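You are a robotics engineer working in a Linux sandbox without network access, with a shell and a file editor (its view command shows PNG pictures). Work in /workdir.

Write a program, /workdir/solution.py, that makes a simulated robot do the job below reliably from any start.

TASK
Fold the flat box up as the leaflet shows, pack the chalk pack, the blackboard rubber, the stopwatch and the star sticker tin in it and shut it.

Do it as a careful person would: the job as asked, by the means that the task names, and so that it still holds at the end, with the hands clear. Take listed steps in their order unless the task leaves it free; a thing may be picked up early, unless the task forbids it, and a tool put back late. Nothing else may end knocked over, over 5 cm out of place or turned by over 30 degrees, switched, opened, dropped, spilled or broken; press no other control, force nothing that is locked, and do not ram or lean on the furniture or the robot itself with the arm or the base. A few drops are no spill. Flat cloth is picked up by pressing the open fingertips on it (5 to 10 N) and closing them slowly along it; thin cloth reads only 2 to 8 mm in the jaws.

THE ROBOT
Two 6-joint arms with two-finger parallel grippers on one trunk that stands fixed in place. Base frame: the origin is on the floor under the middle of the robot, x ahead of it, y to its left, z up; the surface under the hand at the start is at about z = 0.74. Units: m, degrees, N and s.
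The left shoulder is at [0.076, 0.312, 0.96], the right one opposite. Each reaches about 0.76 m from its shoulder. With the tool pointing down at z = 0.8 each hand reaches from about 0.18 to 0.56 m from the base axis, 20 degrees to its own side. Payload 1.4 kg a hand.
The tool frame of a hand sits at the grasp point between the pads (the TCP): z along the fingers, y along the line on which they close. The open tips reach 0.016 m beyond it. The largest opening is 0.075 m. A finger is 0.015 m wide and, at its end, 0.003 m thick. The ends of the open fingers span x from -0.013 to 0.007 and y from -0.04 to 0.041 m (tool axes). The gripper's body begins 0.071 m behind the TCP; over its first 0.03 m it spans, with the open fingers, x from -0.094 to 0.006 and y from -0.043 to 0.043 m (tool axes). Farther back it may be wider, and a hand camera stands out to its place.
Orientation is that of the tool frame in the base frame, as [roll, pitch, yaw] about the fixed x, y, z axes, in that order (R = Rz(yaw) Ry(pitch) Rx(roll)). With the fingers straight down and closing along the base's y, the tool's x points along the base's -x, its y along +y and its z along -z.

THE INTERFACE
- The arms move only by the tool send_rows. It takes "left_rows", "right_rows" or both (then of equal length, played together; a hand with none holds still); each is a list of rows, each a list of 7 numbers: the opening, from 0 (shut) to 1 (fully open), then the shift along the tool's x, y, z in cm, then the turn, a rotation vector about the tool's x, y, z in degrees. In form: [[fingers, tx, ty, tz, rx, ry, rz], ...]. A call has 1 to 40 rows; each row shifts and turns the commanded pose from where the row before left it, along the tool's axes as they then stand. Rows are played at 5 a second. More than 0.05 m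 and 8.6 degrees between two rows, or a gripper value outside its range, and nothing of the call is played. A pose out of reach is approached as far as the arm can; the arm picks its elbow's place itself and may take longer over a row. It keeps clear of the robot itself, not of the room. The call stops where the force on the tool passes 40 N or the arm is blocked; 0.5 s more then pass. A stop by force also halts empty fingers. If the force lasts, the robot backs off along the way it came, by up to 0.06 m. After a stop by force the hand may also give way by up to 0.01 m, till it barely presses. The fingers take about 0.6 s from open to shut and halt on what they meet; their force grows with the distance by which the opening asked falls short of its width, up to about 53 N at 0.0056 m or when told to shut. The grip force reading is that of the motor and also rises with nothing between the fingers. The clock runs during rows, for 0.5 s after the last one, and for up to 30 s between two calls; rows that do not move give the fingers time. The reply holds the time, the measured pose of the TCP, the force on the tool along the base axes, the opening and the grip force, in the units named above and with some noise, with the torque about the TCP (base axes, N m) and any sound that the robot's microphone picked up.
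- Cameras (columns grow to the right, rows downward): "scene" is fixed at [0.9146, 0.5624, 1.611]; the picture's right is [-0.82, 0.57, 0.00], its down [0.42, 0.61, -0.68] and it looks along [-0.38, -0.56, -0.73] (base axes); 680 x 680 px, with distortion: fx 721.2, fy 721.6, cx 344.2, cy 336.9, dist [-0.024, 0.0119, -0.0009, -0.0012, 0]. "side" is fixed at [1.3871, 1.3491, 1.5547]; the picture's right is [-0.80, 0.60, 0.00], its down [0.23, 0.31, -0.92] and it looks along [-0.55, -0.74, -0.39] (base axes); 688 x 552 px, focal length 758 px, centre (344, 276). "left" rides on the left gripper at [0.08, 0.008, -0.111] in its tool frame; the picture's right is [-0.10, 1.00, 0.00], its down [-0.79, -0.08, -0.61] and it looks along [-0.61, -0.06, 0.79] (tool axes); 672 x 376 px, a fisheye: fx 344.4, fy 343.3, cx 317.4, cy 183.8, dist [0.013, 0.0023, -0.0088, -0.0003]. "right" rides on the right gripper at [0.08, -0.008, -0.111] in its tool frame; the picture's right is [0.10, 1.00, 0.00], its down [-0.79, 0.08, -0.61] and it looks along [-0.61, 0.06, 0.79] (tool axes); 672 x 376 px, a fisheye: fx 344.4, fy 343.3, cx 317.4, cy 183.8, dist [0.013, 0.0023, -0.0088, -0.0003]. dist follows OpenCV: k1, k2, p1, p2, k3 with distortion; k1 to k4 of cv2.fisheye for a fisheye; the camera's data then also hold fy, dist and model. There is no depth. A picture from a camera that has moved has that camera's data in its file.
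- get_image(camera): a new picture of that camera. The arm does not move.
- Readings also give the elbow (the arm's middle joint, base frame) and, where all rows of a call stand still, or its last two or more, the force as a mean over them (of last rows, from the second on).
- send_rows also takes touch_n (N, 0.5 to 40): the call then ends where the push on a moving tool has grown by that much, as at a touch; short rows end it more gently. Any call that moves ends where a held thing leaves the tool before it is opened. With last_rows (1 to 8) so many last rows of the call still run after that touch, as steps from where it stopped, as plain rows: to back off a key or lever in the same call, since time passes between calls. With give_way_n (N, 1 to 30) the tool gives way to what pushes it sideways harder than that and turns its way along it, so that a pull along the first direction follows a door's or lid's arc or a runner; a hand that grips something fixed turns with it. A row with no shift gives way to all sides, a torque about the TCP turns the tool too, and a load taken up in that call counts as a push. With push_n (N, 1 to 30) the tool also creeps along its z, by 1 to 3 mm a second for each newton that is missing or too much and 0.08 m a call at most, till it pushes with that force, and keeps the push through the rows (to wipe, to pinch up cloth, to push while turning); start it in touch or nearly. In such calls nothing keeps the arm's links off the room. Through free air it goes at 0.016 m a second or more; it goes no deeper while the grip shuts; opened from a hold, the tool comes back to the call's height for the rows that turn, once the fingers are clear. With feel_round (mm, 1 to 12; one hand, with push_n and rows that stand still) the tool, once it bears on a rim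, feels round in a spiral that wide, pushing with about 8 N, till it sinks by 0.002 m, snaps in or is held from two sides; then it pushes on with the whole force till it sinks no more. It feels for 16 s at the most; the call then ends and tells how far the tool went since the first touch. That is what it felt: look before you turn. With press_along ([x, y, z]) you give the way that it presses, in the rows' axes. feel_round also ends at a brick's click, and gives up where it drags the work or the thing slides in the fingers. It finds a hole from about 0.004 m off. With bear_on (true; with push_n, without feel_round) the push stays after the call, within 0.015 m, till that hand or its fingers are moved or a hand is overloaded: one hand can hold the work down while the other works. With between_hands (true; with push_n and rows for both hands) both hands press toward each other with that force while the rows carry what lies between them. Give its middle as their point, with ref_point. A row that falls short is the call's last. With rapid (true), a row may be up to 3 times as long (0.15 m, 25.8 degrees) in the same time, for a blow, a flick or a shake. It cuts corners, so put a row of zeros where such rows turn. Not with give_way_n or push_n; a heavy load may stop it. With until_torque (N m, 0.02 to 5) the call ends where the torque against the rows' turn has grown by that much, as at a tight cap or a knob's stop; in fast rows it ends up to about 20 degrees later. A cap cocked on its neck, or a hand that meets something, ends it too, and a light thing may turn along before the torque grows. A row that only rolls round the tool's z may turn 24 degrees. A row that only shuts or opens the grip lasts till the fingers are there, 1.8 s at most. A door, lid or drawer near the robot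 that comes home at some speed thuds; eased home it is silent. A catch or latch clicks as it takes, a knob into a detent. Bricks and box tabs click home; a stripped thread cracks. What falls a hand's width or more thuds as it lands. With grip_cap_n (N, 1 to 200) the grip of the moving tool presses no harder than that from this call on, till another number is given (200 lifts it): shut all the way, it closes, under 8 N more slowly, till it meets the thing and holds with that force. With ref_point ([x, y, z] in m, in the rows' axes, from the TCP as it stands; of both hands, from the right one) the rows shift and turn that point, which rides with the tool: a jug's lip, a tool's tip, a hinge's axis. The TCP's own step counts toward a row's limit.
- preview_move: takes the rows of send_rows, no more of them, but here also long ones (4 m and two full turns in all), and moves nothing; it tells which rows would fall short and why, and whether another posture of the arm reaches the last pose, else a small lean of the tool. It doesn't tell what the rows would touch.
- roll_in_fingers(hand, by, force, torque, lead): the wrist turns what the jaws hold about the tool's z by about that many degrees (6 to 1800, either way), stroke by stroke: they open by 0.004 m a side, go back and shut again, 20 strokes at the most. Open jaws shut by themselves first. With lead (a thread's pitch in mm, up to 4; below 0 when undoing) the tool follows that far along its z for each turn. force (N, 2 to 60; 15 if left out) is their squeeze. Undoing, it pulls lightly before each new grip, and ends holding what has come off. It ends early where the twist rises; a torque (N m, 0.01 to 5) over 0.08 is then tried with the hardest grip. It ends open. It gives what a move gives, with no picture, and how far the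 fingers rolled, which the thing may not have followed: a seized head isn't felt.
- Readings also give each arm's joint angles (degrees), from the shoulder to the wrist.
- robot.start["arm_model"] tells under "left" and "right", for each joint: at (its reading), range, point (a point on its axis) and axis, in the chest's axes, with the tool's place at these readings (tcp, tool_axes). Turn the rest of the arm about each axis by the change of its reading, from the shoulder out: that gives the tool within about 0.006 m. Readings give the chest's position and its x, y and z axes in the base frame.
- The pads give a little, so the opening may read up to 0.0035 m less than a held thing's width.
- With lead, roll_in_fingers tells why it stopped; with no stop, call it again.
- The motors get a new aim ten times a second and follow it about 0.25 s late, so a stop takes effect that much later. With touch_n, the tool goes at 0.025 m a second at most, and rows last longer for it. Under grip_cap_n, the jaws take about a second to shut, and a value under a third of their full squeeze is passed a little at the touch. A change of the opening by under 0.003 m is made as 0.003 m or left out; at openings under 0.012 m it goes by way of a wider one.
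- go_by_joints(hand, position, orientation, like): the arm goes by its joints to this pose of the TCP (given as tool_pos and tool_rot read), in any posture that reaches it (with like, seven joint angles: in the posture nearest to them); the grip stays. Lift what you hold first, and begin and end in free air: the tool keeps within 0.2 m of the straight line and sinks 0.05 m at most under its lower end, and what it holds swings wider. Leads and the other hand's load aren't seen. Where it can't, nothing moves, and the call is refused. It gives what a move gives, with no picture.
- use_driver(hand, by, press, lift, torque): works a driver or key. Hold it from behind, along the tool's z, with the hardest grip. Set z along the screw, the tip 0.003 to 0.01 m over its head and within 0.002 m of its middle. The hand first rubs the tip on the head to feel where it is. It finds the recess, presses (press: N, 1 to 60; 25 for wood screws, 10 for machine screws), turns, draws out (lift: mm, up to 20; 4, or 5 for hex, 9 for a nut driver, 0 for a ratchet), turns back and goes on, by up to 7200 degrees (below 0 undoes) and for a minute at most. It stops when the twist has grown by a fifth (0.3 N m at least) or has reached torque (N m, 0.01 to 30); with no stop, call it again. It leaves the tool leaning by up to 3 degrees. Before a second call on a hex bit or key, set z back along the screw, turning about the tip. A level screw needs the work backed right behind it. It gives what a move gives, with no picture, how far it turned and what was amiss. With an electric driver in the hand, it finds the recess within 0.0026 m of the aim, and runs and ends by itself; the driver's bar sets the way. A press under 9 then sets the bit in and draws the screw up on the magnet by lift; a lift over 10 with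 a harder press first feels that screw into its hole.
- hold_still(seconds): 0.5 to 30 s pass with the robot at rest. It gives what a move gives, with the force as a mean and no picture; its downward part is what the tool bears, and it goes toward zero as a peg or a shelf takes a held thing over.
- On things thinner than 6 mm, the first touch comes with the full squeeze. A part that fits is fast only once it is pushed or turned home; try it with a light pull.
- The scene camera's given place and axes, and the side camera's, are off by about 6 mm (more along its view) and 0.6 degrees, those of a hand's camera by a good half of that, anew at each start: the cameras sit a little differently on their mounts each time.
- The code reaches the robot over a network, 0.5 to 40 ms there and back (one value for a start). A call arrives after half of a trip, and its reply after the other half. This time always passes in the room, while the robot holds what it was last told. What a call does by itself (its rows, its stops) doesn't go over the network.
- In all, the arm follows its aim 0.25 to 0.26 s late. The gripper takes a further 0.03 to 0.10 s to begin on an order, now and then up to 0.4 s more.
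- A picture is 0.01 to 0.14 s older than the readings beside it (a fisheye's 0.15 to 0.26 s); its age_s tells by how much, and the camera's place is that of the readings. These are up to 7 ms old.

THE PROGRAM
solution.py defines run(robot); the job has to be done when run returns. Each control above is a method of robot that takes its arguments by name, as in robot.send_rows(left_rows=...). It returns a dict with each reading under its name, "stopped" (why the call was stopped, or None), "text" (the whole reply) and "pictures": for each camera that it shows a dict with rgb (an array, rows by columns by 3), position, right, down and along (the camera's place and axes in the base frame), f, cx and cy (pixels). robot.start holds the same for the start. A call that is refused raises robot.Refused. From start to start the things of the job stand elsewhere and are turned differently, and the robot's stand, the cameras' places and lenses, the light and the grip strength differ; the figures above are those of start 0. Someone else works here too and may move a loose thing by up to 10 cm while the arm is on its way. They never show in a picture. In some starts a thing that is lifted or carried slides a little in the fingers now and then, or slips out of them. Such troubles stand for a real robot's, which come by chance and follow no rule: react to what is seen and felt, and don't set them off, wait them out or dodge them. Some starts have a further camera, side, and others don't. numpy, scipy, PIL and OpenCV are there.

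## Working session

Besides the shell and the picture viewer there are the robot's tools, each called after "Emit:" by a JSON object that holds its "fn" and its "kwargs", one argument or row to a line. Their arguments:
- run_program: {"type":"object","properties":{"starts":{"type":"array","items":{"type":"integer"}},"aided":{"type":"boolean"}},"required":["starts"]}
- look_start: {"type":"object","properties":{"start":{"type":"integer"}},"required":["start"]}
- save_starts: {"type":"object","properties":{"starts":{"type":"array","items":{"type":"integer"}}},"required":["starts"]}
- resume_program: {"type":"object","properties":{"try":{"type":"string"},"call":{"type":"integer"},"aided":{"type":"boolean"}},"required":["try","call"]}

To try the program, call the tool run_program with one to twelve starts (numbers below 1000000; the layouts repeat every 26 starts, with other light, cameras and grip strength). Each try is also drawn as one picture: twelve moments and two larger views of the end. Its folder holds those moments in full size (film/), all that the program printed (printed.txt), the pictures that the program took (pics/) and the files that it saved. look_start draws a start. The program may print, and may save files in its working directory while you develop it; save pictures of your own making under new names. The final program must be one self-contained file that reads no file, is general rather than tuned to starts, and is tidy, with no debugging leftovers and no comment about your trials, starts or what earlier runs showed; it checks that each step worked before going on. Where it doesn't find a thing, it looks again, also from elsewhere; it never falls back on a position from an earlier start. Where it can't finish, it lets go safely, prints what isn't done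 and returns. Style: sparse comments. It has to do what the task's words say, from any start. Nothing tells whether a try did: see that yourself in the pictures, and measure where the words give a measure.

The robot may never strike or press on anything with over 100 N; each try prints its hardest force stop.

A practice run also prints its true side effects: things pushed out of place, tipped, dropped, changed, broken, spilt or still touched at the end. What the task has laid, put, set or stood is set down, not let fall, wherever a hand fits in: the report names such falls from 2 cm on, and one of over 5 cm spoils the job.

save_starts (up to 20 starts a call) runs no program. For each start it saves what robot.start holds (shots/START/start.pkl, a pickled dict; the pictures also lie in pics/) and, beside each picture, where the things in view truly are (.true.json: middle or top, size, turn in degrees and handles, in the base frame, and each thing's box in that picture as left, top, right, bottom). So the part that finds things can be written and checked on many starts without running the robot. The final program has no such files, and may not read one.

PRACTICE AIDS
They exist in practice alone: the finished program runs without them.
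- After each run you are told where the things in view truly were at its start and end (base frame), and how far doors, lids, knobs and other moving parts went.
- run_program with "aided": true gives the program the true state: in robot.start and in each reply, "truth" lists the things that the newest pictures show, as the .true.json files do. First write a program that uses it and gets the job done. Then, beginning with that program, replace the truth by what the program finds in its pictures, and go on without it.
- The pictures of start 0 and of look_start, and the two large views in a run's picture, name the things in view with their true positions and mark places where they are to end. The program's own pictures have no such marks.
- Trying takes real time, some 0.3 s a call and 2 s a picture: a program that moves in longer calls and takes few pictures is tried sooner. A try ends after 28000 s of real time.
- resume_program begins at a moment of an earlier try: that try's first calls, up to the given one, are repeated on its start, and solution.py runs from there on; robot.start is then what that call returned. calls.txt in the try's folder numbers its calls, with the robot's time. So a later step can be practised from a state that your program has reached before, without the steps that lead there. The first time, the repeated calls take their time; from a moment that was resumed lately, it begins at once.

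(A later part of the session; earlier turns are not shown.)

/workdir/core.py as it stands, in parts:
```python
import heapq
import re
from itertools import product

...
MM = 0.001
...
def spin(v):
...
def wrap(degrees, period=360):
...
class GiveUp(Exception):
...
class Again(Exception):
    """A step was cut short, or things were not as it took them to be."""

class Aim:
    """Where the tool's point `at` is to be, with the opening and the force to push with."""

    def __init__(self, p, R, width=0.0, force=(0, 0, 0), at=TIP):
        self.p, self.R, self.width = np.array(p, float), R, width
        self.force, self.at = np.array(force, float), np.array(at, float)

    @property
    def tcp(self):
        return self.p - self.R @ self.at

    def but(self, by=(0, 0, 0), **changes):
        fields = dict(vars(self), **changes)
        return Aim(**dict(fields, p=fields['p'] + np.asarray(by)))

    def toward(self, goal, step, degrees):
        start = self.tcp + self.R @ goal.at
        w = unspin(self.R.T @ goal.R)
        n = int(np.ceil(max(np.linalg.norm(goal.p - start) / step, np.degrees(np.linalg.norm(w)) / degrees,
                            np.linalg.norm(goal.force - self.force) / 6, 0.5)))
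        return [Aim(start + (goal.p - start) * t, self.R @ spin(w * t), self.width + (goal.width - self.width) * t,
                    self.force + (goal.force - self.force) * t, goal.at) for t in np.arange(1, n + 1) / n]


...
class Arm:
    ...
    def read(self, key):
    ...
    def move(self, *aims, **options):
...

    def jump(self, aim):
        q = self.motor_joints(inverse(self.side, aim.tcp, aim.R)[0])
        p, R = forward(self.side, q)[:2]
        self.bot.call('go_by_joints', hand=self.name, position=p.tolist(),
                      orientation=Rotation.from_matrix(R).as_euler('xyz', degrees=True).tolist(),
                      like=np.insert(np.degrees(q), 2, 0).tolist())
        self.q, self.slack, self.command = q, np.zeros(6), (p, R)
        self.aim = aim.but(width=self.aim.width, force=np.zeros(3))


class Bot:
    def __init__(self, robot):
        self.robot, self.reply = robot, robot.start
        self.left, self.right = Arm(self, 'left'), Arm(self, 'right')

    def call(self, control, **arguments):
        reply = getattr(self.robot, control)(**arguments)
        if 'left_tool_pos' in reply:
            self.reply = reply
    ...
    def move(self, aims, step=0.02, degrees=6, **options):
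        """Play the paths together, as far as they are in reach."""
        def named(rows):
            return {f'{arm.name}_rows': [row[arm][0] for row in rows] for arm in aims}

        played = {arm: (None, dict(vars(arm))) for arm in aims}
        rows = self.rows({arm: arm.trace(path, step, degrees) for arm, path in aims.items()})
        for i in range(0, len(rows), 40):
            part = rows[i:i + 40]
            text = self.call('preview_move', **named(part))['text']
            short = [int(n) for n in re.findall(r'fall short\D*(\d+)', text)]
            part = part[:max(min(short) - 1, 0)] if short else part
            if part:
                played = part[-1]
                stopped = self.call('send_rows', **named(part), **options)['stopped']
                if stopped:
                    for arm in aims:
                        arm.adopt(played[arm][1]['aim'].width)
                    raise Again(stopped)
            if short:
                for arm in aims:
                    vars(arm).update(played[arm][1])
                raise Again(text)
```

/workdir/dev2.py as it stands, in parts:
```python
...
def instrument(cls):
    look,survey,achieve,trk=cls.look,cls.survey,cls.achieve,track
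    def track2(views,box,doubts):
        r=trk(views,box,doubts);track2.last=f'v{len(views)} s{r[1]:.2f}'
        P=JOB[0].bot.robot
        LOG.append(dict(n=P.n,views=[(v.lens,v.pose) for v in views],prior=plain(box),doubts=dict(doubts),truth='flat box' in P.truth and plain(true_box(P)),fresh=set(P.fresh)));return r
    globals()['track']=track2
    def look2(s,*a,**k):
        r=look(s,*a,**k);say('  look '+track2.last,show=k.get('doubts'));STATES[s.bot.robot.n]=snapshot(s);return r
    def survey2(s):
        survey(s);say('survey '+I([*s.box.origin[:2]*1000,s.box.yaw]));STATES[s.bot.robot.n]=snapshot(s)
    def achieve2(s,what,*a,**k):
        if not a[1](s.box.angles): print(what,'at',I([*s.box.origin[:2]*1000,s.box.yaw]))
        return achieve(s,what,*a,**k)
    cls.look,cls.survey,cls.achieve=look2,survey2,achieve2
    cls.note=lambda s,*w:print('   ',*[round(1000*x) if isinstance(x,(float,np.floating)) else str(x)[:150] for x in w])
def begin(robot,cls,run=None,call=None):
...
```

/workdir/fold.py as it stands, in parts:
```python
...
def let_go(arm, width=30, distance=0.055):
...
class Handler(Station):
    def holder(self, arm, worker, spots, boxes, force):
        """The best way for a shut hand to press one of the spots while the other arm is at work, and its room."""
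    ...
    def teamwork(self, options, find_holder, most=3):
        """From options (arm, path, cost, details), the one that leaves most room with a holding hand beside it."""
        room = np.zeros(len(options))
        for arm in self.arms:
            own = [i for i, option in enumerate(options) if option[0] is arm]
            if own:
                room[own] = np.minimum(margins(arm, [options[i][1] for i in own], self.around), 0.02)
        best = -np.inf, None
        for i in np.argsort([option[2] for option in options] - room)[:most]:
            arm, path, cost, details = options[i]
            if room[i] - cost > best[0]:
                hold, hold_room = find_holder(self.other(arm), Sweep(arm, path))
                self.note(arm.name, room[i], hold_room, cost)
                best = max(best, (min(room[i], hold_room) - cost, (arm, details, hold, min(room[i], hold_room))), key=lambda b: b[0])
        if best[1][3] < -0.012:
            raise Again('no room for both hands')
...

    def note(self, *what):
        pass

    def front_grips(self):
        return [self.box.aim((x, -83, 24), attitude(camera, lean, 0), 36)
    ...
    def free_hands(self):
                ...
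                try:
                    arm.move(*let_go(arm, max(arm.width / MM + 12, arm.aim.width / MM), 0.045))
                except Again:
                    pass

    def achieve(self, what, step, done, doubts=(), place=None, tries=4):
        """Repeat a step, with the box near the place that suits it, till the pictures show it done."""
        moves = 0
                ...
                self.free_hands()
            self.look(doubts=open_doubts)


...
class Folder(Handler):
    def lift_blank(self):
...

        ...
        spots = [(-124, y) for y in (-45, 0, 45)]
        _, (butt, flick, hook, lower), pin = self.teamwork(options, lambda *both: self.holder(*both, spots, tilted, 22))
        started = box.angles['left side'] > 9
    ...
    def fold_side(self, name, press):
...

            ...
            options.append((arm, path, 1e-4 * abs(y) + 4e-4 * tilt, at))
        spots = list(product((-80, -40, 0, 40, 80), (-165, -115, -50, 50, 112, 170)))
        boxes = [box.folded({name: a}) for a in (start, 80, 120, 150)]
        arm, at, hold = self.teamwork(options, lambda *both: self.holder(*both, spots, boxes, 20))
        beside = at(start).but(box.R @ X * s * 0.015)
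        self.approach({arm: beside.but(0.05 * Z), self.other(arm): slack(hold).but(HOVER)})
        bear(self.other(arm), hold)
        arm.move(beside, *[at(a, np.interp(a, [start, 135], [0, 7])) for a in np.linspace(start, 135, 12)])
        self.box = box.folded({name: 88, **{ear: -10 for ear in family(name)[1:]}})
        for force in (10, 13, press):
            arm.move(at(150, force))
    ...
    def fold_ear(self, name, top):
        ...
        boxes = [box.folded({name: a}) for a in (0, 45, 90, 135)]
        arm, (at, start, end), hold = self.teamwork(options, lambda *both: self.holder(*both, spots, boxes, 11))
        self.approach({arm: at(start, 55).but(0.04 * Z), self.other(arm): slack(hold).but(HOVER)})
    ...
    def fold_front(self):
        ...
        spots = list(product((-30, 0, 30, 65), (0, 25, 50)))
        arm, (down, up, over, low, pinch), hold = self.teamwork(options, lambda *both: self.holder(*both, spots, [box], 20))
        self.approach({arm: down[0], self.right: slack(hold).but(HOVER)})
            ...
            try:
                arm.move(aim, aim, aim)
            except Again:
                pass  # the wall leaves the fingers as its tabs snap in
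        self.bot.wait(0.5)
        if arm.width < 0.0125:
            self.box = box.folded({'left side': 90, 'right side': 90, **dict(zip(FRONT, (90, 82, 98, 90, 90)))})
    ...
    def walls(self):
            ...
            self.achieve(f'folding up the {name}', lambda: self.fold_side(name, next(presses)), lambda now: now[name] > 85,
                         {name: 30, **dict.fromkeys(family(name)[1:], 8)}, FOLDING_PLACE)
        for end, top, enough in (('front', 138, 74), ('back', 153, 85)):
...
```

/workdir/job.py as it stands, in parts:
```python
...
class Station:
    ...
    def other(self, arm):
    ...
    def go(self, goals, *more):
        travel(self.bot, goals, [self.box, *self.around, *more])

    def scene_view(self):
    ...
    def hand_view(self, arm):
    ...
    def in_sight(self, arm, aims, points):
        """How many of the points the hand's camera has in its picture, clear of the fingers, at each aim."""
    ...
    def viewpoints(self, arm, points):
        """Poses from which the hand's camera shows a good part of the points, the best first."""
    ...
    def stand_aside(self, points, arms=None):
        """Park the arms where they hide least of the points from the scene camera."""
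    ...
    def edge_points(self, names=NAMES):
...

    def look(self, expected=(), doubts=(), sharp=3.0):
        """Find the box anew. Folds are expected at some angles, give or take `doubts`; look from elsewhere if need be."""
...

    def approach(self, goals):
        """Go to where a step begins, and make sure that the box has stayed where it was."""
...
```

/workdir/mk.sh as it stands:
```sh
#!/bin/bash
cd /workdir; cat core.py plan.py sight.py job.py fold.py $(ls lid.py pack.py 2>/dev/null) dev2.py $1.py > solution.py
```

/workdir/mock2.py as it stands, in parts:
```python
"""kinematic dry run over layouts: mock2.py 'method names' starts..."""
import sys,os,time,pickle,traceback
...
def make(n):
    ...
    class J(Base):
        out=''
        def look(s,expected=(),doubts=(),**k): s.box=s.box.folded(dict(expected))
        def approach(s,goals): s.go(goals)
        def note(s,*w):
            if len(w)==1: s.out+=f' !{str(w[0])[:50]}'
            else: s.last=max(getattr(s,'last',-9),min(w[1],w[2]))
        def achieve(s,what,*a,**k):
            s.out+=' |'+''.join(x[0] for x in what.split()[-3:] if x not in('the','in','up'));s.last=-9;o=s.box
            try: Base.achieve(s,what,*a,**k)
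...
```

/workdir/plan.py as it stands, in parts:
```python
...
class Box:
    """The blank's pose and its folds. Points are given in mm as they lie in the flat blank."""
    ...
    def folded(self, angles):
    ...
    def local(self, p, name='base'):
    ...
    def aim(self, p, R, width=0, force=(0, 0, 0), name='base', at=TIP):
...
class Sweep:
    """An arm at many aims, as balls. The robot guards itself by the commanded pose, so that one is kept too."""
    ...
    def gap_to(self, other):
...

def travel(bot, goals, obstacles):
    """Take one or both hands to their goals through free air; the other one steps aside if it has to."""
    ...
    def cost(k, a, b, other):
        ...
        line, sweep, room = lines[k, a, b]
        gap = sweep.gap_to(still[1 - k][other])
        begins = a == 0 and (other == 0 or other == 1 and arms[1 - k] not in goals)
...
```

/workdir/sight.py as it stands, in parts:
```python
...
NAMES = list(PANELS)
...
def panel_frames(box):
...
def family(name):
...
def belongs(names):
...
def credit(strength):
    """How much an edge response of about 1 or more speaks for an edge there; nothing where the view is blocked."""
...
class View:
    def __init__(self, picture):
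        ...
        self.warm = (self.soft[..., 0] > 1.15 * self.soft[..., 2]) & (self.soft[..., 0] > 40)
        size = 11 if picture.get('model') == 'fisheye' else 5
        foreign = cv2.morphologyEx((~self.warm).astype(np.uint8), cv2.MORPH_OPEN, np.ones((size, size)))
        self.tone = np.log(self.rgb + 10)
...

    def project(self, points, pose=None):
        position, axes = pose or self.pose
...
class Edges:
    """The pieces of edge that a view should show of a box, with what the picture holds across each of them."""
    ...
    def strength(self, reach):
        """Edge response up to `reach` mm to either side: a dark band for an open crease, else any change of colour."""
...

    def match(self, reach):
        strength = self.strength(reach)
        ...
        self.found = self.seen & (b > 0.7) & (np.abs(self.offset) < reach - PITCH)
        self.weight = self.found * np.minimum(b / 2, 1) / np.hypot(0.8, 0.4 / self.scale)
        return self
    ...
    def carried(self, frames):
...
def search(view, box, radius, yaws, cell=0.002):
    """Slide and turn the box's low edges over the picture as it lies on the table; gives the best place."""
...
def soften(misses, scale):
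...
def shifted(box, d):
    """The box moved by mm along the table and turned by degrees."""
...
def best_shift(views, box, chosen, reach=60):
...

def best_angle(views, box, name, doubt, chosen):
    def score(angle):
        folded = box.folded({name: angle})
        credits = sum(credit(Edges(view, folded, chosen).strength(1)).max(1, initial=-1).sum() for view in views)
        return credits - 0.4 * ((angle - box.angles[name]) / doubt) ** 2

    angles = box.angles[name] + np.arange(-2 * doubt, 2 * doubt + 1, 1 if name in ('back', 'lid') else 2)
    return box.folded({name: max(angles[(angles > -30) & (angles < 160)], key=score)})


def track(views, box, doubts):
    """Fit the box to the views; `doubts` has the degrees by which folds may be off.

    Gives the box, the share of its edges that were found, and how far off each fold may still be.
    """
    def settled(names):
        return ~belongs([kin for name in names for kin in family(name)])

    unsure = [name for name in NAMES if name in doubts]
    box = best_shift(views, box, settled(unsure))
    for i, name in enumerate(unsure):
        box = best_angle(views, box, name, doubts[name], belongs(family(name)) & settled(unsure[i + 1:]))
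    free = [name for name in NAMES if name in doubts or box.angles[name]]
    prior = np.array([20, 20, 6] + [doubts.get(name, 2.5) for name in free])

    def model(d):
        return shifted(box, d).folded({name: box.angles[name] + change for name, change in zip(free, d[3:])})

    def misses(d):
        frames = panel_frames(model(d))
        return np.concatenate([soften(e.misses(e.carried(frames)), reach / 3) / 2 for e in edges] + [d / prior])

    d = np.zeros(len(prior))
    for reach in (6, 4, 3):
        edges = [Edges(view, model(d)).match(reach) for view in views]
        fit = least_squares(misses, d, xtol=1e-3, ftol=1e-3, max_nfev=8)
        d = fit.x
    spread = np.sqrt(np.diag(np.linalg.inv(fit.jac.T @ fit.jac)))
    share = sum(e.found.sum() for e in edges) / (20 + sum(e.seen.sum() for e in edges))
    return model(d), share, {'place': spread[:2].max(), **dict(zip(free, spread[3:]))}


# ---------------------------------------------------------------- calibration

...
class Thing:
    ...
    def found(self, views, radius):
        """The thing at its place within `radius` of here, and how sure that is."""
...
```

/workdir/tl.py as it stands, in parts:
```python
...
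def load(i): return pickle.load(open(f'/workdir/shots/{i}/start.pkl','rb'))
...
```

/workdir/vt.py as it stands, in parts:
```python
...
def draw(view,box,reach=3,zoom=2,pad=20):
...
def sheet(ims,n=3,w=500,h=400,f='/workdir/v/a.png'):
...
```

View /workdir/v/a.png

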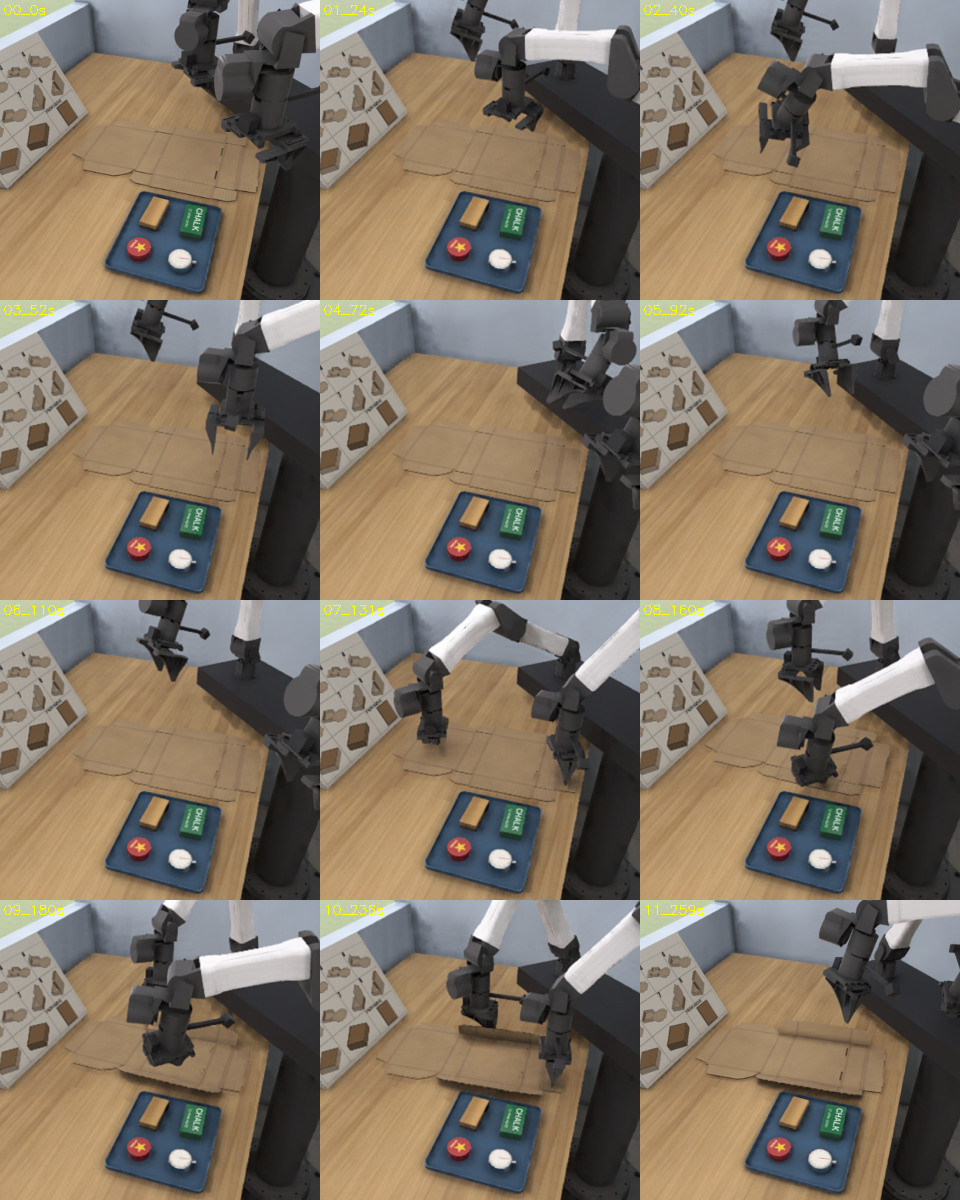

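```bash
cd /workdir && sed -n '24,31p;134,165p' steps.py; grep -n "holder\|(.*) .*[0-9]$" runs/035_start14/printed.txt | head -12; cat > lg.py <<'E'
"""replay tracker log: lg.py run [idx...] ; draws last listed"""
import glob
exec(open('/workdir/vt.py').read())
SHORT={'left side':'Ls','right side':'Rs','left front ear':'LF','right front ear':'RF','left back ear':'LB','right back ear':'RB','front':'F','top':'T','inner':'I','back':'B','lid':'lid','tuck':'tk','left wing':'Lw','right wing':'Rw'}
LONG={'front':'front wall','top':'wall top','inner':'inner wall','back':'back wall','tuck':'lid flap','left wing':'left lid wing','right wing':'right lid wing'}
I=lambda v:'('+','.join('%d'%round(x) for x in v)+')'
def entries(run): return pickle.load(open(glob.glob(f'/workdir/runs/{run}*/log.pkl')[0],'rb'))
def views_of(e):
    out=[]
    for l,png,pose in e['views']:
        v=View(dict(l,rgb=cv2.imdecode(png,1)));v.pose=pose;out.append(v)
    return out
def diff(b,e):
    if not e['truth']: return I([*b.origin[:2]*1000,b.yaw])+''.join(f' {SHORT[k]}={b.angles[k]:.0f}' for k in e['doubts'])
    T=Box(*e['truth'][1:]);o=f"d{I(b.local(T.origin)[:2])}{wrap(T.yaw-b.yaw):+.0f}"
    for k in SHORT:
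        fr='flat box '+LONG.get(k,k) in e['fresh']
        if k in e['doubts'] or fr and abs(T.angles[k]-b.angles[k])>3.5: o+=f" {SHORT[k]}={b.angles[k]:.0f}/{T.angles[k]:.0f}{'' if fr else '?'}"
    return o
if __name__=='__main__':
    E=entries(sys.argv[1]);idx=[int(a) for a in sys.argv[2:]] or range(len(E))
    for i in idx:
        e=E[i];vs=views_of(e);t0=time.time();b,s,sp=track(vs,Box(*e['prior'][1:]),e['doubts'])
        print(i,'#',e['n'],'prior',diff(Box(*e['prior'][1:]),e),'->',diff(b,e),f'v{len(vs)} s{s:.2f}',{SHORT.get(k,k):round(float(v),1) for k,v in sp.items() if k in e['doubts'] or k=='place'},f'{time.time()-t0:.1f}s')
    sheet([draw(v,b) for v in vs],n=2,w=640,h=420)
E
python lg.py 061
```

```text
def pick_holder(b,arm,sweep,spots,boxes,N=12):
    c=[b.box.aim((*p,3),attitude(cam,l,t),force=-N*Z) for p in spots for cam in range(0,360,30) for l,t in [(0,0)]+[(l,t) for l in(15,30,42) for t in range(0,360,45)]]
    S=Sweep(arm,c);i=np.where(S.room>.008)[0];c=[c[j] for j in i];S=Sweep(arm,c)
    m=np.minimum(S.room+.005,np.minimum(S.gap_to(sweep),Sweep(arm,[a.but(.06*Z,force=0*Z) for a in c]).gap_to(sweep))-.005)
    for x in boxes: m=np.minimum(m,S.gap_from(x))
    lean=np.array([np.degrees(np.arccos(-a.R[2,2])) for a in c])
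    j=np.argmax(np.minimum(m,.03)-lean*.0003);return c[j].but(force=0*Z),m[j]
def press(a,N=24): return [a.but(.012*Z),a,a.but(force=-N*Z)]
def bear(b,arm,spot,N):
    arm.move(spot.but(.012*Z),spot,spot.but(force=-5*Z),step=.012)
    f0=arm.read('ft_force')
    here=spot.but(p=arm.tip(spot.at))
    ok=arm.move(here.but(force=-5*Z),here.but(force=-N*Z))
    print('bear',ok,I(1000*(here.p-spot.p)),I(f0),I(arm.read('ft_force')))
def side_plan(b,k,cam,y,top,lean0=10):
    s=1 if 'right' in k else -1;th0=b.box.angles[k]
    def at(th,gap=0,F=0):
        t=np.radians(th);u=np.array([s*np.cos(t),0,np.sin(t)]);v=np.array([-s*np.sin(t),0,np.cos(t)])
        lean=np.interp(th,[30,75,110],[35,lean0,0]);R=turn(Y,s*lean)@attitude(cam)
        off=np.interp(th,[90,120,150],[5,3.5,2.5])
        return b.box.aim(np.array([s*101.5,y,MID])+np.interp(th,[90,130],[36,40])*u-(off+gap)*v,R,0,F*v)
    return at,[at(th0,15).but(.05*Z),at(th0,15)]+[at(t) for t in np.arange(th0,top+1,10)]
def overfold(b,k,top=152,F=22):
    best=[]
    for P in(b.left,b.right):
        for cam in(90,-90):
            for y in(-45,0,45):
                at,path=side_plan(b,k,cam,y,top);S=Sweep(P,path)
                if S.room.min()<.005: continue
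                H=b.left if P is b.right else b.right
                h,m=pick_holder(b,H,S,[(x,y) for x in(-80,-40,0,40,80) for y in(-165,-115,-50,50,112,170)],[b.box.folded({k:a}) for a in(80,120,150)],20)
                best.append((min(m,S.room.min()+.01,.03)-abs(y)*1e-4,P,H,at,path,h,(P.name,cam,y)))
    m,P,H,at,path,h,info=max(best,key=lambda x:x[0]);print(k,info,round(m*1000),I(b.box.local(h.p)))
    travel(b,{P:path[0],H:h.but(.06*Z)},[b.box]);bear(b,H,h,20);P.move(path[1])
    th0=b.box.angles[k]
    P.move(*[at(t,0,np.interp(t,[th0,135],[0,7])) for t in np.linspace(th0,135,8)]);b.st('135',P)
    for f in(10,13,F):
        P.move(at(top,0,f));b.wait(1);b.st(str(f),P)
    b.wait(10);b.st('held',P);b.wait(20);b.st('held',P)
    P.move(*[at(t) for t in np.linspace(top,90,7)],at(90,12),at(90,12).but(.05*Z));H.move(*unhold(H));b.locate();b.st('off')
3:135 #143 t383 box(8,-4,2) -2 t0 Ls=135 Rs=88 RF=-13 LB=-3 RB=-14 B=2 |r (-69,-1,28) e(6,-1,-4) F(-10,1,2) w0
4:10 #146 t385 box(8,-4,1) -2 t0 Ls=139 Rs=88 LF=-7 RF=-13 LB=-7 RB=-14 B=2 |r (-66,-1,25) e(2,-1,2) F(-6,-1,6) w0
5:13 #149 t387 box(8,-4,1) -2 t0 Ls=142 Rs=88 LF=-12 RF=-13 LB=-12 RB=-14 B=2 |r (-65,-1,23) e(4,-1,0) F(-7,-1,9) w0
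6:15 #152 t389 box(8,-4,1) -2 t0 Ls=144 Rs=88 LF=-16 RF=-13 LB=-17 RB=-14 B=2 |r (-63,-1,22) e(5,-1,-1) F(-6,-1,10) w0
7:held #153 t400 box(8,-4,1) -2 t0 Ls=146 Rs=88 LF=-22 RF=-13 LB=-22 RB=-14 B=2 |r (-62,-1,21) e(6,-1,-2) F(-5,0,10) w0
8:held #154 t420 box(8,-3,1) -2 t0 Ls=148 Rs=88 LF=-28 RF=-13 LB=-28 RB=-14 B=2 |r (-61,-1,20) e(7,-1,-3) F(-5,-1,10) w0
9:off #158 t426 box(0,0,2) 1 t0 Ls=88 LF=-12 RF=-13 LB=-13 B=2
10:right front ear ('left', 1, -13, 90, 7) 135 (0,112,3) 31
11:top #170 t459 box(-3,-3,1) -1 t0 Ls=88 Rs=86 RF=133 LB=-13 RB=-14 |l (71,-57,31) e(-1,-3,1) F(3,8,-2) w2 |r (3,107,1) e(3,-5,-2) F(0,-1,9) w0
12:off #175 t487 box(0,0,1) 0 t0 Ls=88 Rs=86 RF=77 LB=-13 RB=-14 B=2
13:left front ear ('left', 1, -13, 90, 21) 110 (-65,170,3) 49
14:top #185 t507 box(1,-1,2) 0 t0 Ls=89 LF=110 RF=77 LB=-13 |l (-64,-69,32) e(-2,0,2) F(0,7,-3) w2 |r (-63,168,1) e(2,-2,-2) F(-2,3,9) w0
0 # 166 prior d(-21,11)+5 Rs=88/62 RF=-10/-0 RB=-10/-0 -> d(-1,5)-0 Rs=63/62 RF=-12/-0 RB=-1/-0 v3 s0.84 {'place': 0.2, 'Rs': 0.9, 'RF': 7.2, 'RB': 2.4} 0.5s
1 # 171 prior d(-21,11)+5 Rs=88/62 RF=-10/-0 RB=-10/-0 -> d(-1,5)-0 Rs=63/62 RF=-9/-0 RB=-2/-0 v3 s0.83 {'place': 0.2, 'Rs': 0.9, 'RF': 7.0, 'RB': 2.4} 0.5s
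2 # 175 prior d(-21,11)+6 Rs=88/62 RF=-10/-0 RB=-10/-0? -> d(-1,5)+0 Rs=77/62 RF=-8/-0 RB=-1/-0? v4 s0.78 {'place': 0.2, 'Rs': 0.7, 'RF': 2.7, 'RB': 3.9} 0.7s
```

View /workdir/v/a.png

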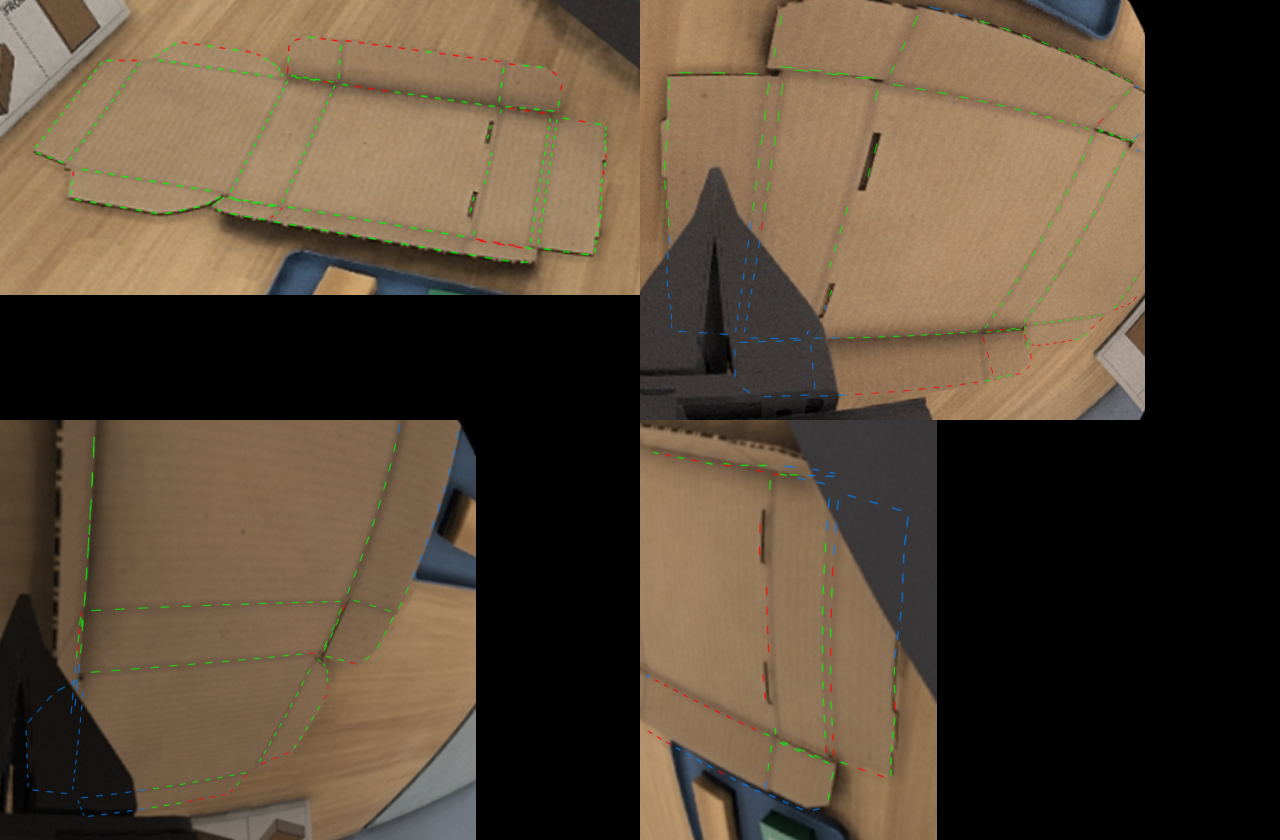

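```bash
cd /workdir && python - <<'E'
s=open('sight.py').read()
a=s.index("def best_angle(");b=s.index("# ---------------------------------------------------------------- calibration")
s=s[:a]+'''def best_angle(views, box, name, doubt, chosen):
    """The fold's likeliest angle, and by how much rival angles leave it in doubt."""
    def score(angle):
        edges = [Edges(view, box.folded({name: angle}), chosen) for view in views]
        credits = sum(credit(e.strength(1)).max(1, initial=-1) @ e.shares() for e in edges)
        return credits - 0.4 * ((angle - box.angles[name]) / doubt) ** 2

    angles = box.angles[name] + np.arange(-2 * doubt, 2 * doubt + 1, 1.5 if name in ('back', 'lid') else 2.5)
    angles = angles[(angles > -30) & (angles < 160)]
    scores = np.array([score(angle) for angle in angles])
    best = angles[scores.argmax()]
    return box.folded({name: best}), np.sqrt(np.average((angles - best) ** 2, weights=np.exp(1.5 * (scores - scores.max()))))


def refine(views, box, doubts, chosen):
    """Fit the box's place and folds to the nearest edges, with a little play in each camera's aim."""
    prior = np.r_[20, 20, 6, list(doubts.values()), np.repeat([view.play for view in views], 3)]
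    first = 3 + len(doubts)

    def model(d):
        return shifted(box, d).folded({name: box.angles[name] + change for name, change in zip(doubts, d[3:])})

    def aimed(d):
        return [view.turned(np.radians(w)) for view, w in zip(views, d[first:].reshape(-1, 3))]

    def misses(d):
        frames = panel_frames(model(d))
        return np.concatenate([soften(e.misses(e.carried(frames), view.pose), reach / 3) / 2
                               for e, view in zip(edges, aimed(d))] + [d / prior])

    d = np.zeros(len(prior))
    for reach in (7, 4, 3):
        edges = [Edges(view, model(d), chosen).match(reach) for view in aimed(d)]
        fit = least_squares(misses, d, xtol=1e-3, ftol=1e-3, max_nfev=8)
        d = fit.x
    spread = np.sqrt(np.diag(np.linalg.inv(fit.jac.T @ fit.jac)))
    share = sum(e.found.sum() for e in edges) / (20 + sum(e.seen.sum() for e in edges))
    return aimed(d), model(d), share, {'place': spread[:2].max(), **dict(zip(doubts, spread[3:]))}


def track(views, box, doubts):
    """Fit the box to the views; `doubts` has the degrees by which folds may be off.

    Gives the box, the share of its edges that were found, and how far off each fold may still be.
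    """
    def settled(names):
        return ~belongs([kin for name in names for kin in family(name)])

    unsure, rivals = [name for name in NAMES if name in doubts], {}
    box = best_shift(views, box, settled(unsure))
    aimed, box = refine(views, box, {}, settled(unsure))[:2]
    for i, name in enumerate(unsure):
        box, rivals[name] = best_angle(aimed, box, name, doubts[name], settled(unsure[i + 1:]))
    _, box, share, spread = refine(views, box, {name: doubts.get(name, 2) for name in NAMES if box.angles[name]}, True)
    return box, share, {**spread, **{name: max(spread.get(name, 0), rivals[name]) for name in unsure}}


'''+s[b:]
s=s.replace('''        size = 11 if picture.get('model') == 'fisheye' else 5
''','''        size, self.play = (11, 0.5) if picture.get('model') == 'fisheye' else (5, 0.06)
''')
s=s.replace('''    def project(self, points, pose=None):''','''    def turned(self, w):
        view = copy.copy(self)
        view.pose = self.pose[0], spin(w) @ self.pose[1]
        return view

    def project(self, points, pose=None):''')
s=s.replace('''    def match(self, reach):''','''    def shares(self):
        """Pieces that fall on one another in the picture share what it shows there."""
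        apart = self.uv[:, None] - self.uv
        across = np.abs((apart * self.normal).sum(-1)) < 3 * self.scale
        along = np.abs((apart * self.along).sum(-1)) < 7 * (self.along ** 2).sum(1)
        return 1 / (across & along & (np.abs(self.normal @ self.normal.T) > 0.95)).sum(0).clip(1)

    def match(self, reach):''')
s=s.replace("self.weight = self.found * np.minimum(b / 2, 1) /","self.weight = self.found * self.shares() * np.minimum(b / 2, 1) /")
open('sight.py','w').write(s)
s=open('core.py').read()
s=s.replace("import heapq","import copy\nimport heapq")
open('core.py','w').write(s)
E
OMP_NUM_THREADS=1 python lg.py 061;OMP_NUM_THREADS=1 python lg.py 060
```

```text
0 # 166 prior d(-21,11)+5 Rs=88/62 RF=-10/-0 RB=-10/-0 -> d(-1,6)-0 Rs=63/62 RF=-14/-0 RB=-14/-0 v3 s0.84 {'place': 0.7, 'Rs': 3.1, 'RF': 7.5, 'RB': 8.5} 1.8s
1 # 171 prior d(-21,11)+5 Rs=88/62 RF=-10/-0 RB=-10/-0 -> d(-1,6)-0 Rs=63/62 RF=-13/-0 RB=-15/-0 v3 s0.83 {'place': 0.7, 'Rs': 3.0, 'RF': 7.3, 'RB': 8.9} 1.8s
2 # 175 prior d(-21,11)+6 Rs=88/62 RF=-10/-0 RB=-10/-0? -> d(-1,6)+0 Rs=63/62 RF=-9/-0 RB=-15/-0? v4 s0.84 {'place': 0.6, 'Rs': 2.5, 'RF': 9.0, 'RB': 8.9} 2.4s
0 # 107 prior d(-3,-7)+0 -> d(-2,4)-0 v3 s0.84 {'place': 0.7} 0.5s
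1 # 135 prior d(-16,1)-1 Ls=27/26 Rs=42/46 -> d(-3,4)-1 Ls=25/26 Rs=48/46 v3 s0.88 {'place': 0.7, 'Ls': 3.3, 'Rs': 2.4} 1.5s
```

```bash
cd /workdir && python - <<'E'
s=open('core.py').read()
s=s.replace('''class Aim:''','''class Short(Again):
    """The robot would not go all the way."""


class Aim:''')
s=s.replace("raise Again(text)","raise Short(text)")
a=s.index("    def jump(self, aim):");b=s.index("class Bot:")
s=s[:a].rstrip()+"\n\n\n"+s[b:]
open('core.py','w').write(s)

s=open('plan.py').read()
s=s.replace("def travel(bot, goals, obstacles):","def travel(bot, goals, obstacles, berth):")
s=s.replace("gap = sweep.gap_to(still[1 - k][other])","gap = sweep.gap_to(still[1 - k][other]) - berth")
open('plan.py','w').write(s)

s=open('job.py').read()
s=s.replace('''        travel(self.bot, goals, [self.box, *self.around, *more])
''','''        obstacles = [self.box, *self.around, *more]
        try:
            travel(self.bot, goals, obstacles, 0.01)
        except Short as reason:
            self.note(reason)
            travel(self.bot, goals, obstacles, 0.045)

    def note(self, *what):
        pass
''')
a=s.index("    def look(self");b=s.index("    def approach(")
s=s[:a]+'''    def glance(self):
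        return [self.scene_view()] + [self.hand_view(arm) for arm in self.arms
                                      if self.in_sight(arm, [arm.aim], self.edge_points())[0] > 20]

    def look(self, doubts=()):
        """Find the box anew, with folds that may be off by `doubts`; look from elsewhere if need be."""
        doubts, views = dict(doubts), self.glance()
        for attempt in range(6):
            box, share, spread = track(views, self.box, doubts)
            if share < 0.6 and attempt:
                moved = search(views[0], self.box, 0.14 * attempt, range(-30 * attempt, 30 * attempt + 1, 2))[1]
                box, share, spread = max((box, share, spread), track(views, moved, doubts), key=lambda fit: fit[1])
            vague = [name for name in doubts if spread[name] > 4]
            if share > 0.6 and spread['place'] < 2 and (not vague or attempt > 2):
                self.box = box
                return
            if share > 0.6:
                self.box = Box(box.origin, box.yaw, self.box.angles)
            with suppress(Again):
                if attempt == 0:
                    self.stand_aside(self.edge_points())
                    views[0] = self.scene_view()
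                else:
                    arm = self.arms[attempt % 2]
                    for aim in self.viewpoints(arm, self.edge_points(vague or NAMES))[:1]:
                        self.go({arm: aim})
                        views.append(self.hand_view(arm))
        raise GiveUp('the box is out of sight')

'''+s[b:]
open('job.py','w').write(s)
s=open('core.py').read()
s=s.replace("from itertools","from contextlib import suppress\nfrom itertools")
open('core.py','w').write(s)

s=open('fold.py').read()
s=s.replace('''    def note(self, *what):
        pass

''','')
s=s.replace("hold, hold_room = find_holder(self.other(arm), Sweep(arm, path))","hold, hold_room = find_holder(self.other(arm), Sweep(arm, path), path[-1].p)")
s=s.replace("lambda *both: self.holder(*both, spots, tilted, 22)","lambda arm, worker, _: self.holder(arm, worker, spots, tilted, 22)")
s=s.replace('''        spots = list(product((-80, -40, 0, 40, 80), (-165, -115, -50, 50, 112, 170)))
        boxes = [box.folded({name: a}) for a in (start, 80, 120, 150)]
        arm, at, hold = self.teamwork(options, lambda *both: self.holder(*both, spots, boxes, 20))
''','''        boxes = [box.folded({name: a}) for a in (start, 80, 120, 150)]

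        def in_line(arm, worker, push):
            spots = [(-s * x, box.local(push)[1] + y) for x, y in product((25, 50, 75), (-25, 0, 25))]
            return self.holder(arm, worker, spots, boxes, 22)

        arm, at, hold = self.teamwork(options, in_line, 5)
''')
s=s.replace("lambda *both: self.holder(*both, spots, boxes, 11)","lambda arm, worker, _: self.holder(arm, worker, spots, boxes, 11)")
s=s.replace("lambda *both: self.holder(*both, spots, boxes, 20)","lambda arm, worker, _: self.holder(arm, worker, spots, boxes, 20)")
s=s.replace("lambda *both: self.holder(*both, spots, [box], 20)","lambda arm, worker, _: self.holder(arm, worker, spots, [box], 20)")
s=s.replace("{ear: -10 for ear","{ear: -8 for ear")
s=s.replace("{name: 30, **dict.fromkeys(family(name)[1:], 8)}","{name: 20}")
s=s.replace('''            try:
                arm.move(aim, aim, aim)
            except Again:
                pass  # the wall leaves the fingers as its tabs snap in
''','''            with suppress(Again):  # the wall leaves the fingers as its tabs snap in
                arm.move(aim, aim, aim)
''')
s=s.replace('''                try:
                    arm.move(*let_go(arm, max(arm.width / MM + 12, arm.aim.width / MM), 0.045))
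                except Again:
                    pass
''','''                with suppress(Again):
                    arm.move(*let_go(arm, max(arm.width / MM + 12, arm.aim.width / MM), 0.045))
''')
s=s.replace("self.look(doubts=open_doubts)","self.look(open_doubts)")
open('fold.py','w').write(s)

s=open('dev2.py').read()
s=s.replace("show=k.get('doubts'))","show=a[0] if a else k.get('doubts'))")
s=s.replace("""    cls.note=lambda s,*w:print(""","""    def note(s,*w):
        if isinstance(w[0],Short): w=(re.sub(r'row \\d+.*?\\(|; no clear.*|; another.*','',str(w[0])),'gap',float(Sweep(s.left,[s.left.aim]).gap_to(Sweep(s.right,[s.right.aim]))[0]),'room',[round(1000*Sweep(a,[a.aim]).room[0]) for a in s.arms],[I(np.degrees(a.q)) for a in s.arms])
        note0(s,*w)
    cls.note=note
    note0=lambda s,*w:print(""")
open('dev2.py','w').write(s)
s=open('mock2.py').read()
s=s.replace("def look(s,expected=(),doubts=(),**k): s.box=s.box.folded(dict(expected))","def look(s,doubts=(),**k): pass")
open('mock2.py','w').write(s)
E
export OMP_NUM_THREADS=1 OPENBLAS_NUM_THREADS=1; python mock2.py 'j.walls()' 14 0 10 15 16 20| sed 's/\( !no room for both hands\)\+/ !room/g'; ./mk.sh x2
```

```text
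14: |lb 17(383,-145,-132) |rs 15 |ls 12 |rfe 11 |lfe 1 |rbe 20 |lbe 20 |fw 17 |fw 11 [251c 7s]
0: |lb 12(373,-145,-135) |rs 4 |ls 14 |rfe 7 |lfe 3 |rbe 20 |lbe 20 |fw 12 |fw 12 [249c 7s]
10: |lb 18(383,-175,-129) |rs 20 |ls 12 |rfe -4 |lfe -4 |rbe 20 |lbe 20 |fw 20 |fw 15 [255c 6s]
15: |lb 3 |rs -6 |ls -1 |rfe 20 |lfe -5 |rbe 20 |lbe 20 |fw 13 |fw 20 [259c 6s]
16: |lb 2(373,-125,-138) |rs -6 |ls 15 |rfe 20 |lfe 3 |rbe 20 |lbe 20 |fw 13 |fw 15 [269c 7s]
20: |lb 3(373,-177,-142) |rs -5 |ls 17 |rfe 20 |lfe 2 |rbe 20 |lbe 20 |fw 16(383,-155,-135) |fw 19 [279c 7s]
```

Emit:
{"fn": "resume_program", "kwargs": {
  "try": "060_start14",
  "call": 135,
  "aided": true
}}

```text
start 14: the program ran to its end; ended at 1087 s after 630 calls; force stops 0; side effects: none; picture: runs/062_start14/film.png
truly, at the start (base frame, m): flat box middle [0.364, -0.112, 0.741], turned -132.0 degrees; chalk pack middle [0.488, 0.113, 0.754], turned 51.0 degrees; flat box inside top [0.366, -0.113, 0.743], turned -132.0 degrees; blackboard rubber middle [0.558, 0.051, 0.754], turned 44.0 degrees; stopwatch middle [0.563, 0.197, 0.753], turned 58.0 degrees; star sticker tin middle [0.633, 0.132, 0.753], turned 33.0 degrees; flat box front wall middle [0.282, -0.038, 0.741], turned to -0.0 degrees (shut 90.0, open 0.0); flat box right side middle [0.28, -0.206, 0.741], turned to 0.0 degrees (shut 90.0, open 0.0); flat box wall top middle [0.261, -0.019, 0.741], turned to -0.0 degrees (shut 90.0, open 0.0); flat box left front ear middle [0.365, 0.057, 0.741], turned to -0.0 degrees (shut 90.0, open 0.0); flat box right front ear middle [0.196, -0.131, 0.741], turned to -0.0 degrees (shut 90.0, open 0.0); flat box inner wall middle [0.241, -0.001, 0.741], turned to -0.0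 degrees (shut 90.0, open 0.0); flat box back wall middle [0.447, -0.187, 0.741], turned to -0.0 degrees (shut 90.0, open 0.0); flat box left side middle [0.449, -0.018, 0.741], turned to 0.0 degrees (shut 90.0, open 0.0); flat box right back ear middle [0.362, -0.28, 0.741], turned to 0.0 degrees (shut 90.0, open 0.0); desk things tray middle [0.558, 0.119, 0.746], turned 48.0 degrees
truly, at the end (base frame, m): flat box middle [0.43, -0.197, 0.742], turned -137.0 degrees; chalk pack middle [0.488, 0.113, 0.754], turned 51.0 degrees; flat box inside top [0.431, -0.199, 0.743], turned -137.0 degrees; blackboard rubber middle [0.558, 0.051, 0.754], turned 44.0 degrees; stopwatch middle [0.563, 0.197, 0.753], turned 58.0 degrees; star sticker tin middle [0.633, 0.132, 0.753], turned 33.0 degrees; flat box left side middle [0.507, -0.126, 0.766], turned to 81.6 degrees (shut 90.0, open 0.0); flat box left back ear middle [0.543, -0.205, 0.77], turned to 90.5 degrees (shut 90.0, open 0.0); flat box left front ear middle [0.425, -0.08, 0.77], turned to 79.5 degrees (shut 90.0, open 0.0); flat box right back ear middle [0.43, -0.311, 0.769], turned to 88.9 degrees (shut 90.0, open 0.0); flat box right side middle [0.353, -0.268, 0.766], turned to 84.6 degrees (shut 90.0, open 0.0); flat box inner wall middle [0.337, -0.098, 0.785], turned to 45.5 degrees (shut 90.0, open 0.0); flat box back wall middle [0.505, -0.279, 0.742], turned to -0.1 degrees (shut 90.0, open 0.0); flat box right front ear middle [0.315, -0.184, 0.769], turned to 81.5 degrees (shut 90.0, open 0.0); flat box front wall middle [0.354, -0.117, 0.749], turned to 16.6 degrees (shut 90.0, open 0.0); flat box wall top middle [0.337, -0.098, 0.758], turned to 32.1 degrees (shut 90.0, open 0.0)
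truly, parts that move: flat box front wall turns from 90 (shut) to 0 (open) degrees: -0 at the start, -3.5 to 91.7 on the way, 16.6 at the end; flat box right side turns from 90 (shut) to 0 (open) degrees: 0 at the start, 0 to 151.3 on the way, 84.6 at the end; flat box wall top turns from 90 (shut) to 0 (open) degrees: -0 at the start, -0.1 to 61.3 on the way, 32.1 at the end; flat box left front ear turns from 90 (shut) to 0 (open) degrees: -0 at the start, -15.7 to 134.5 on the way, 79.5 at the end; flat box right front ear turns from 90 (shut) to 0 (open) degrees: -0 at the start, -47.3 to 137.8 on the way, 81.5 at the end; flat box inner wall turns from 90 (shut) to 0 (open) degrees: -0 at the start, -0 to 100.7 on the way, 45.5 at the end; flat box back wall turns from 90 (shut) to 0 (open) degrees: -0 at the start, -2.5 to 0.8 on the way, -0.1 at the end; flat box left side turns from 90 (shut) to 0 (open) degrees: 0 at the start, 0 to 141.8 on the way, 81.6 at the end
-3,4)-0 F=49/51 T=53/33 I=34/52
    left 20 19 0
    left 20 19 0
  look v5 s0.77 #593 t914 d(1,5)+1 Ls=85/81 LF=90/80 RF=91/83 F=45/51 T=81/25 I=145/31
  look v3 s0.74 #612 t937 d(2,4)+0 Ls=85/82 LF=91/80 RF=91/82 F=45/39 T=83/27 I=146/35
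    left 20 19 0
    left 20 19 0
  look v3 s0.75 #623 t950 d(3,5)+0 LF=90/80 RF=92/82 F=44/39 T=83/26 I=147/34
    the box has moved
    left hand would fall short: row 16: the arm would meet the robot's body; short by 0.018 m and 0.0 degrees gap 91 room [28, 78] ['(80,43,64,66,91,73)', '(-26,-1,113,47,88,-3)']
  look v4 s0.68 #646 t988 d(2,4)+0 LF=90/80 RF=92/82 F=83/39 T=83/26 I=158/34
    left hand would fall short: row 5: the arm would meet the robot's body; short by 0.006 m and 3.0 degrees gap 119 room [12, 78] ['(76,43,67,64,91,45)', '(-26,-1,113,47,88,-3)']
    left hand would fall short: row 1: the arm would meet the robot's body; short by 0.006 m and 3.0 degrees gap 119 room [12, 78] ['(76,43,67,64,91,45)', '(-26,-1,113,47,88,-3)']
  look v3 s0.72 #656 t996 d(2,4)+0 LF=90/80 RF=92/82 F=83/39 T=85/26 I=161/34
  look v3 s0.74 #675 t1014 d(0,3)+0 LF=91/80 RF=93/82 F=81/31 T=85/32 I=160/56
  look v3 s0.72 #694 t1028 d(-1,3)+0 LF=92/80 RF=93/82 F=82/26 T=85/30 I=160/54
    left 20 14 0
    left 20 14 0
    left 19 16 0
    right hand would fall short: 1 is at the shoulder); short by 0.011 m and 0.0 degrees gap 41 room [43, 13] ['(58,52,59,66,91,-80)', '(2,56,63,81,66,56)']
    right hand would fall short: 1 is at the shoulder); short by 0.021 m and 2.0 degrees gap 367 room [78, -13] ['(6,-1,113,46,91,-1)', '(2,56,63,81,66,56)']
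    right hand would fall short: 1 is at the shoulder); short by 0.037 m and 5.0 degrees gap 367 room [78, -13] ['(6,-1,113,46,91,-1)', '(2,56,63,81,66,56)']
    right hand would fall short: 1 is at the shoulder); short by 0.022 m and 2.0 degrees gap 367 room [78, -13] ['(6,-1,113,46,91,-1)', '(2,56,63,81,66,56)']
  look v3 s0.71 #765 t1079 d(2,5)+0 Ls=87/82 LF=90/80 RF=90/82 F=81/17 T=82/32 I=106/46
t wall', self.fold_front, lambda now: now['front'] > 85 and now['inner'] > 80,
    ~~~~~~~~~~~~^^^^^^^^^^^^^^^^^^^^^^^^^^^^^^^^^^^^^^^^^^^^^^^^^^^^^^^^^^^^^^^^^^^^^^^^^^^^^^^^^^^^^^^^^^^^^^^^
                 {'front': 35, 'inner': 30}, FOLDING_PLACE)
                 ^^^^^^^^^^^^^^^^^^^^^^^^^^^^^^^^^^^^^^^^^^
  File "solution.py", line 1708, in achieve2
    return achieve(s,what,*a,**k)
  File "solution.py", line 1411, in achieve
    raise GiveUp(what)
<run_path>.GiveUp: locking the front wall
```

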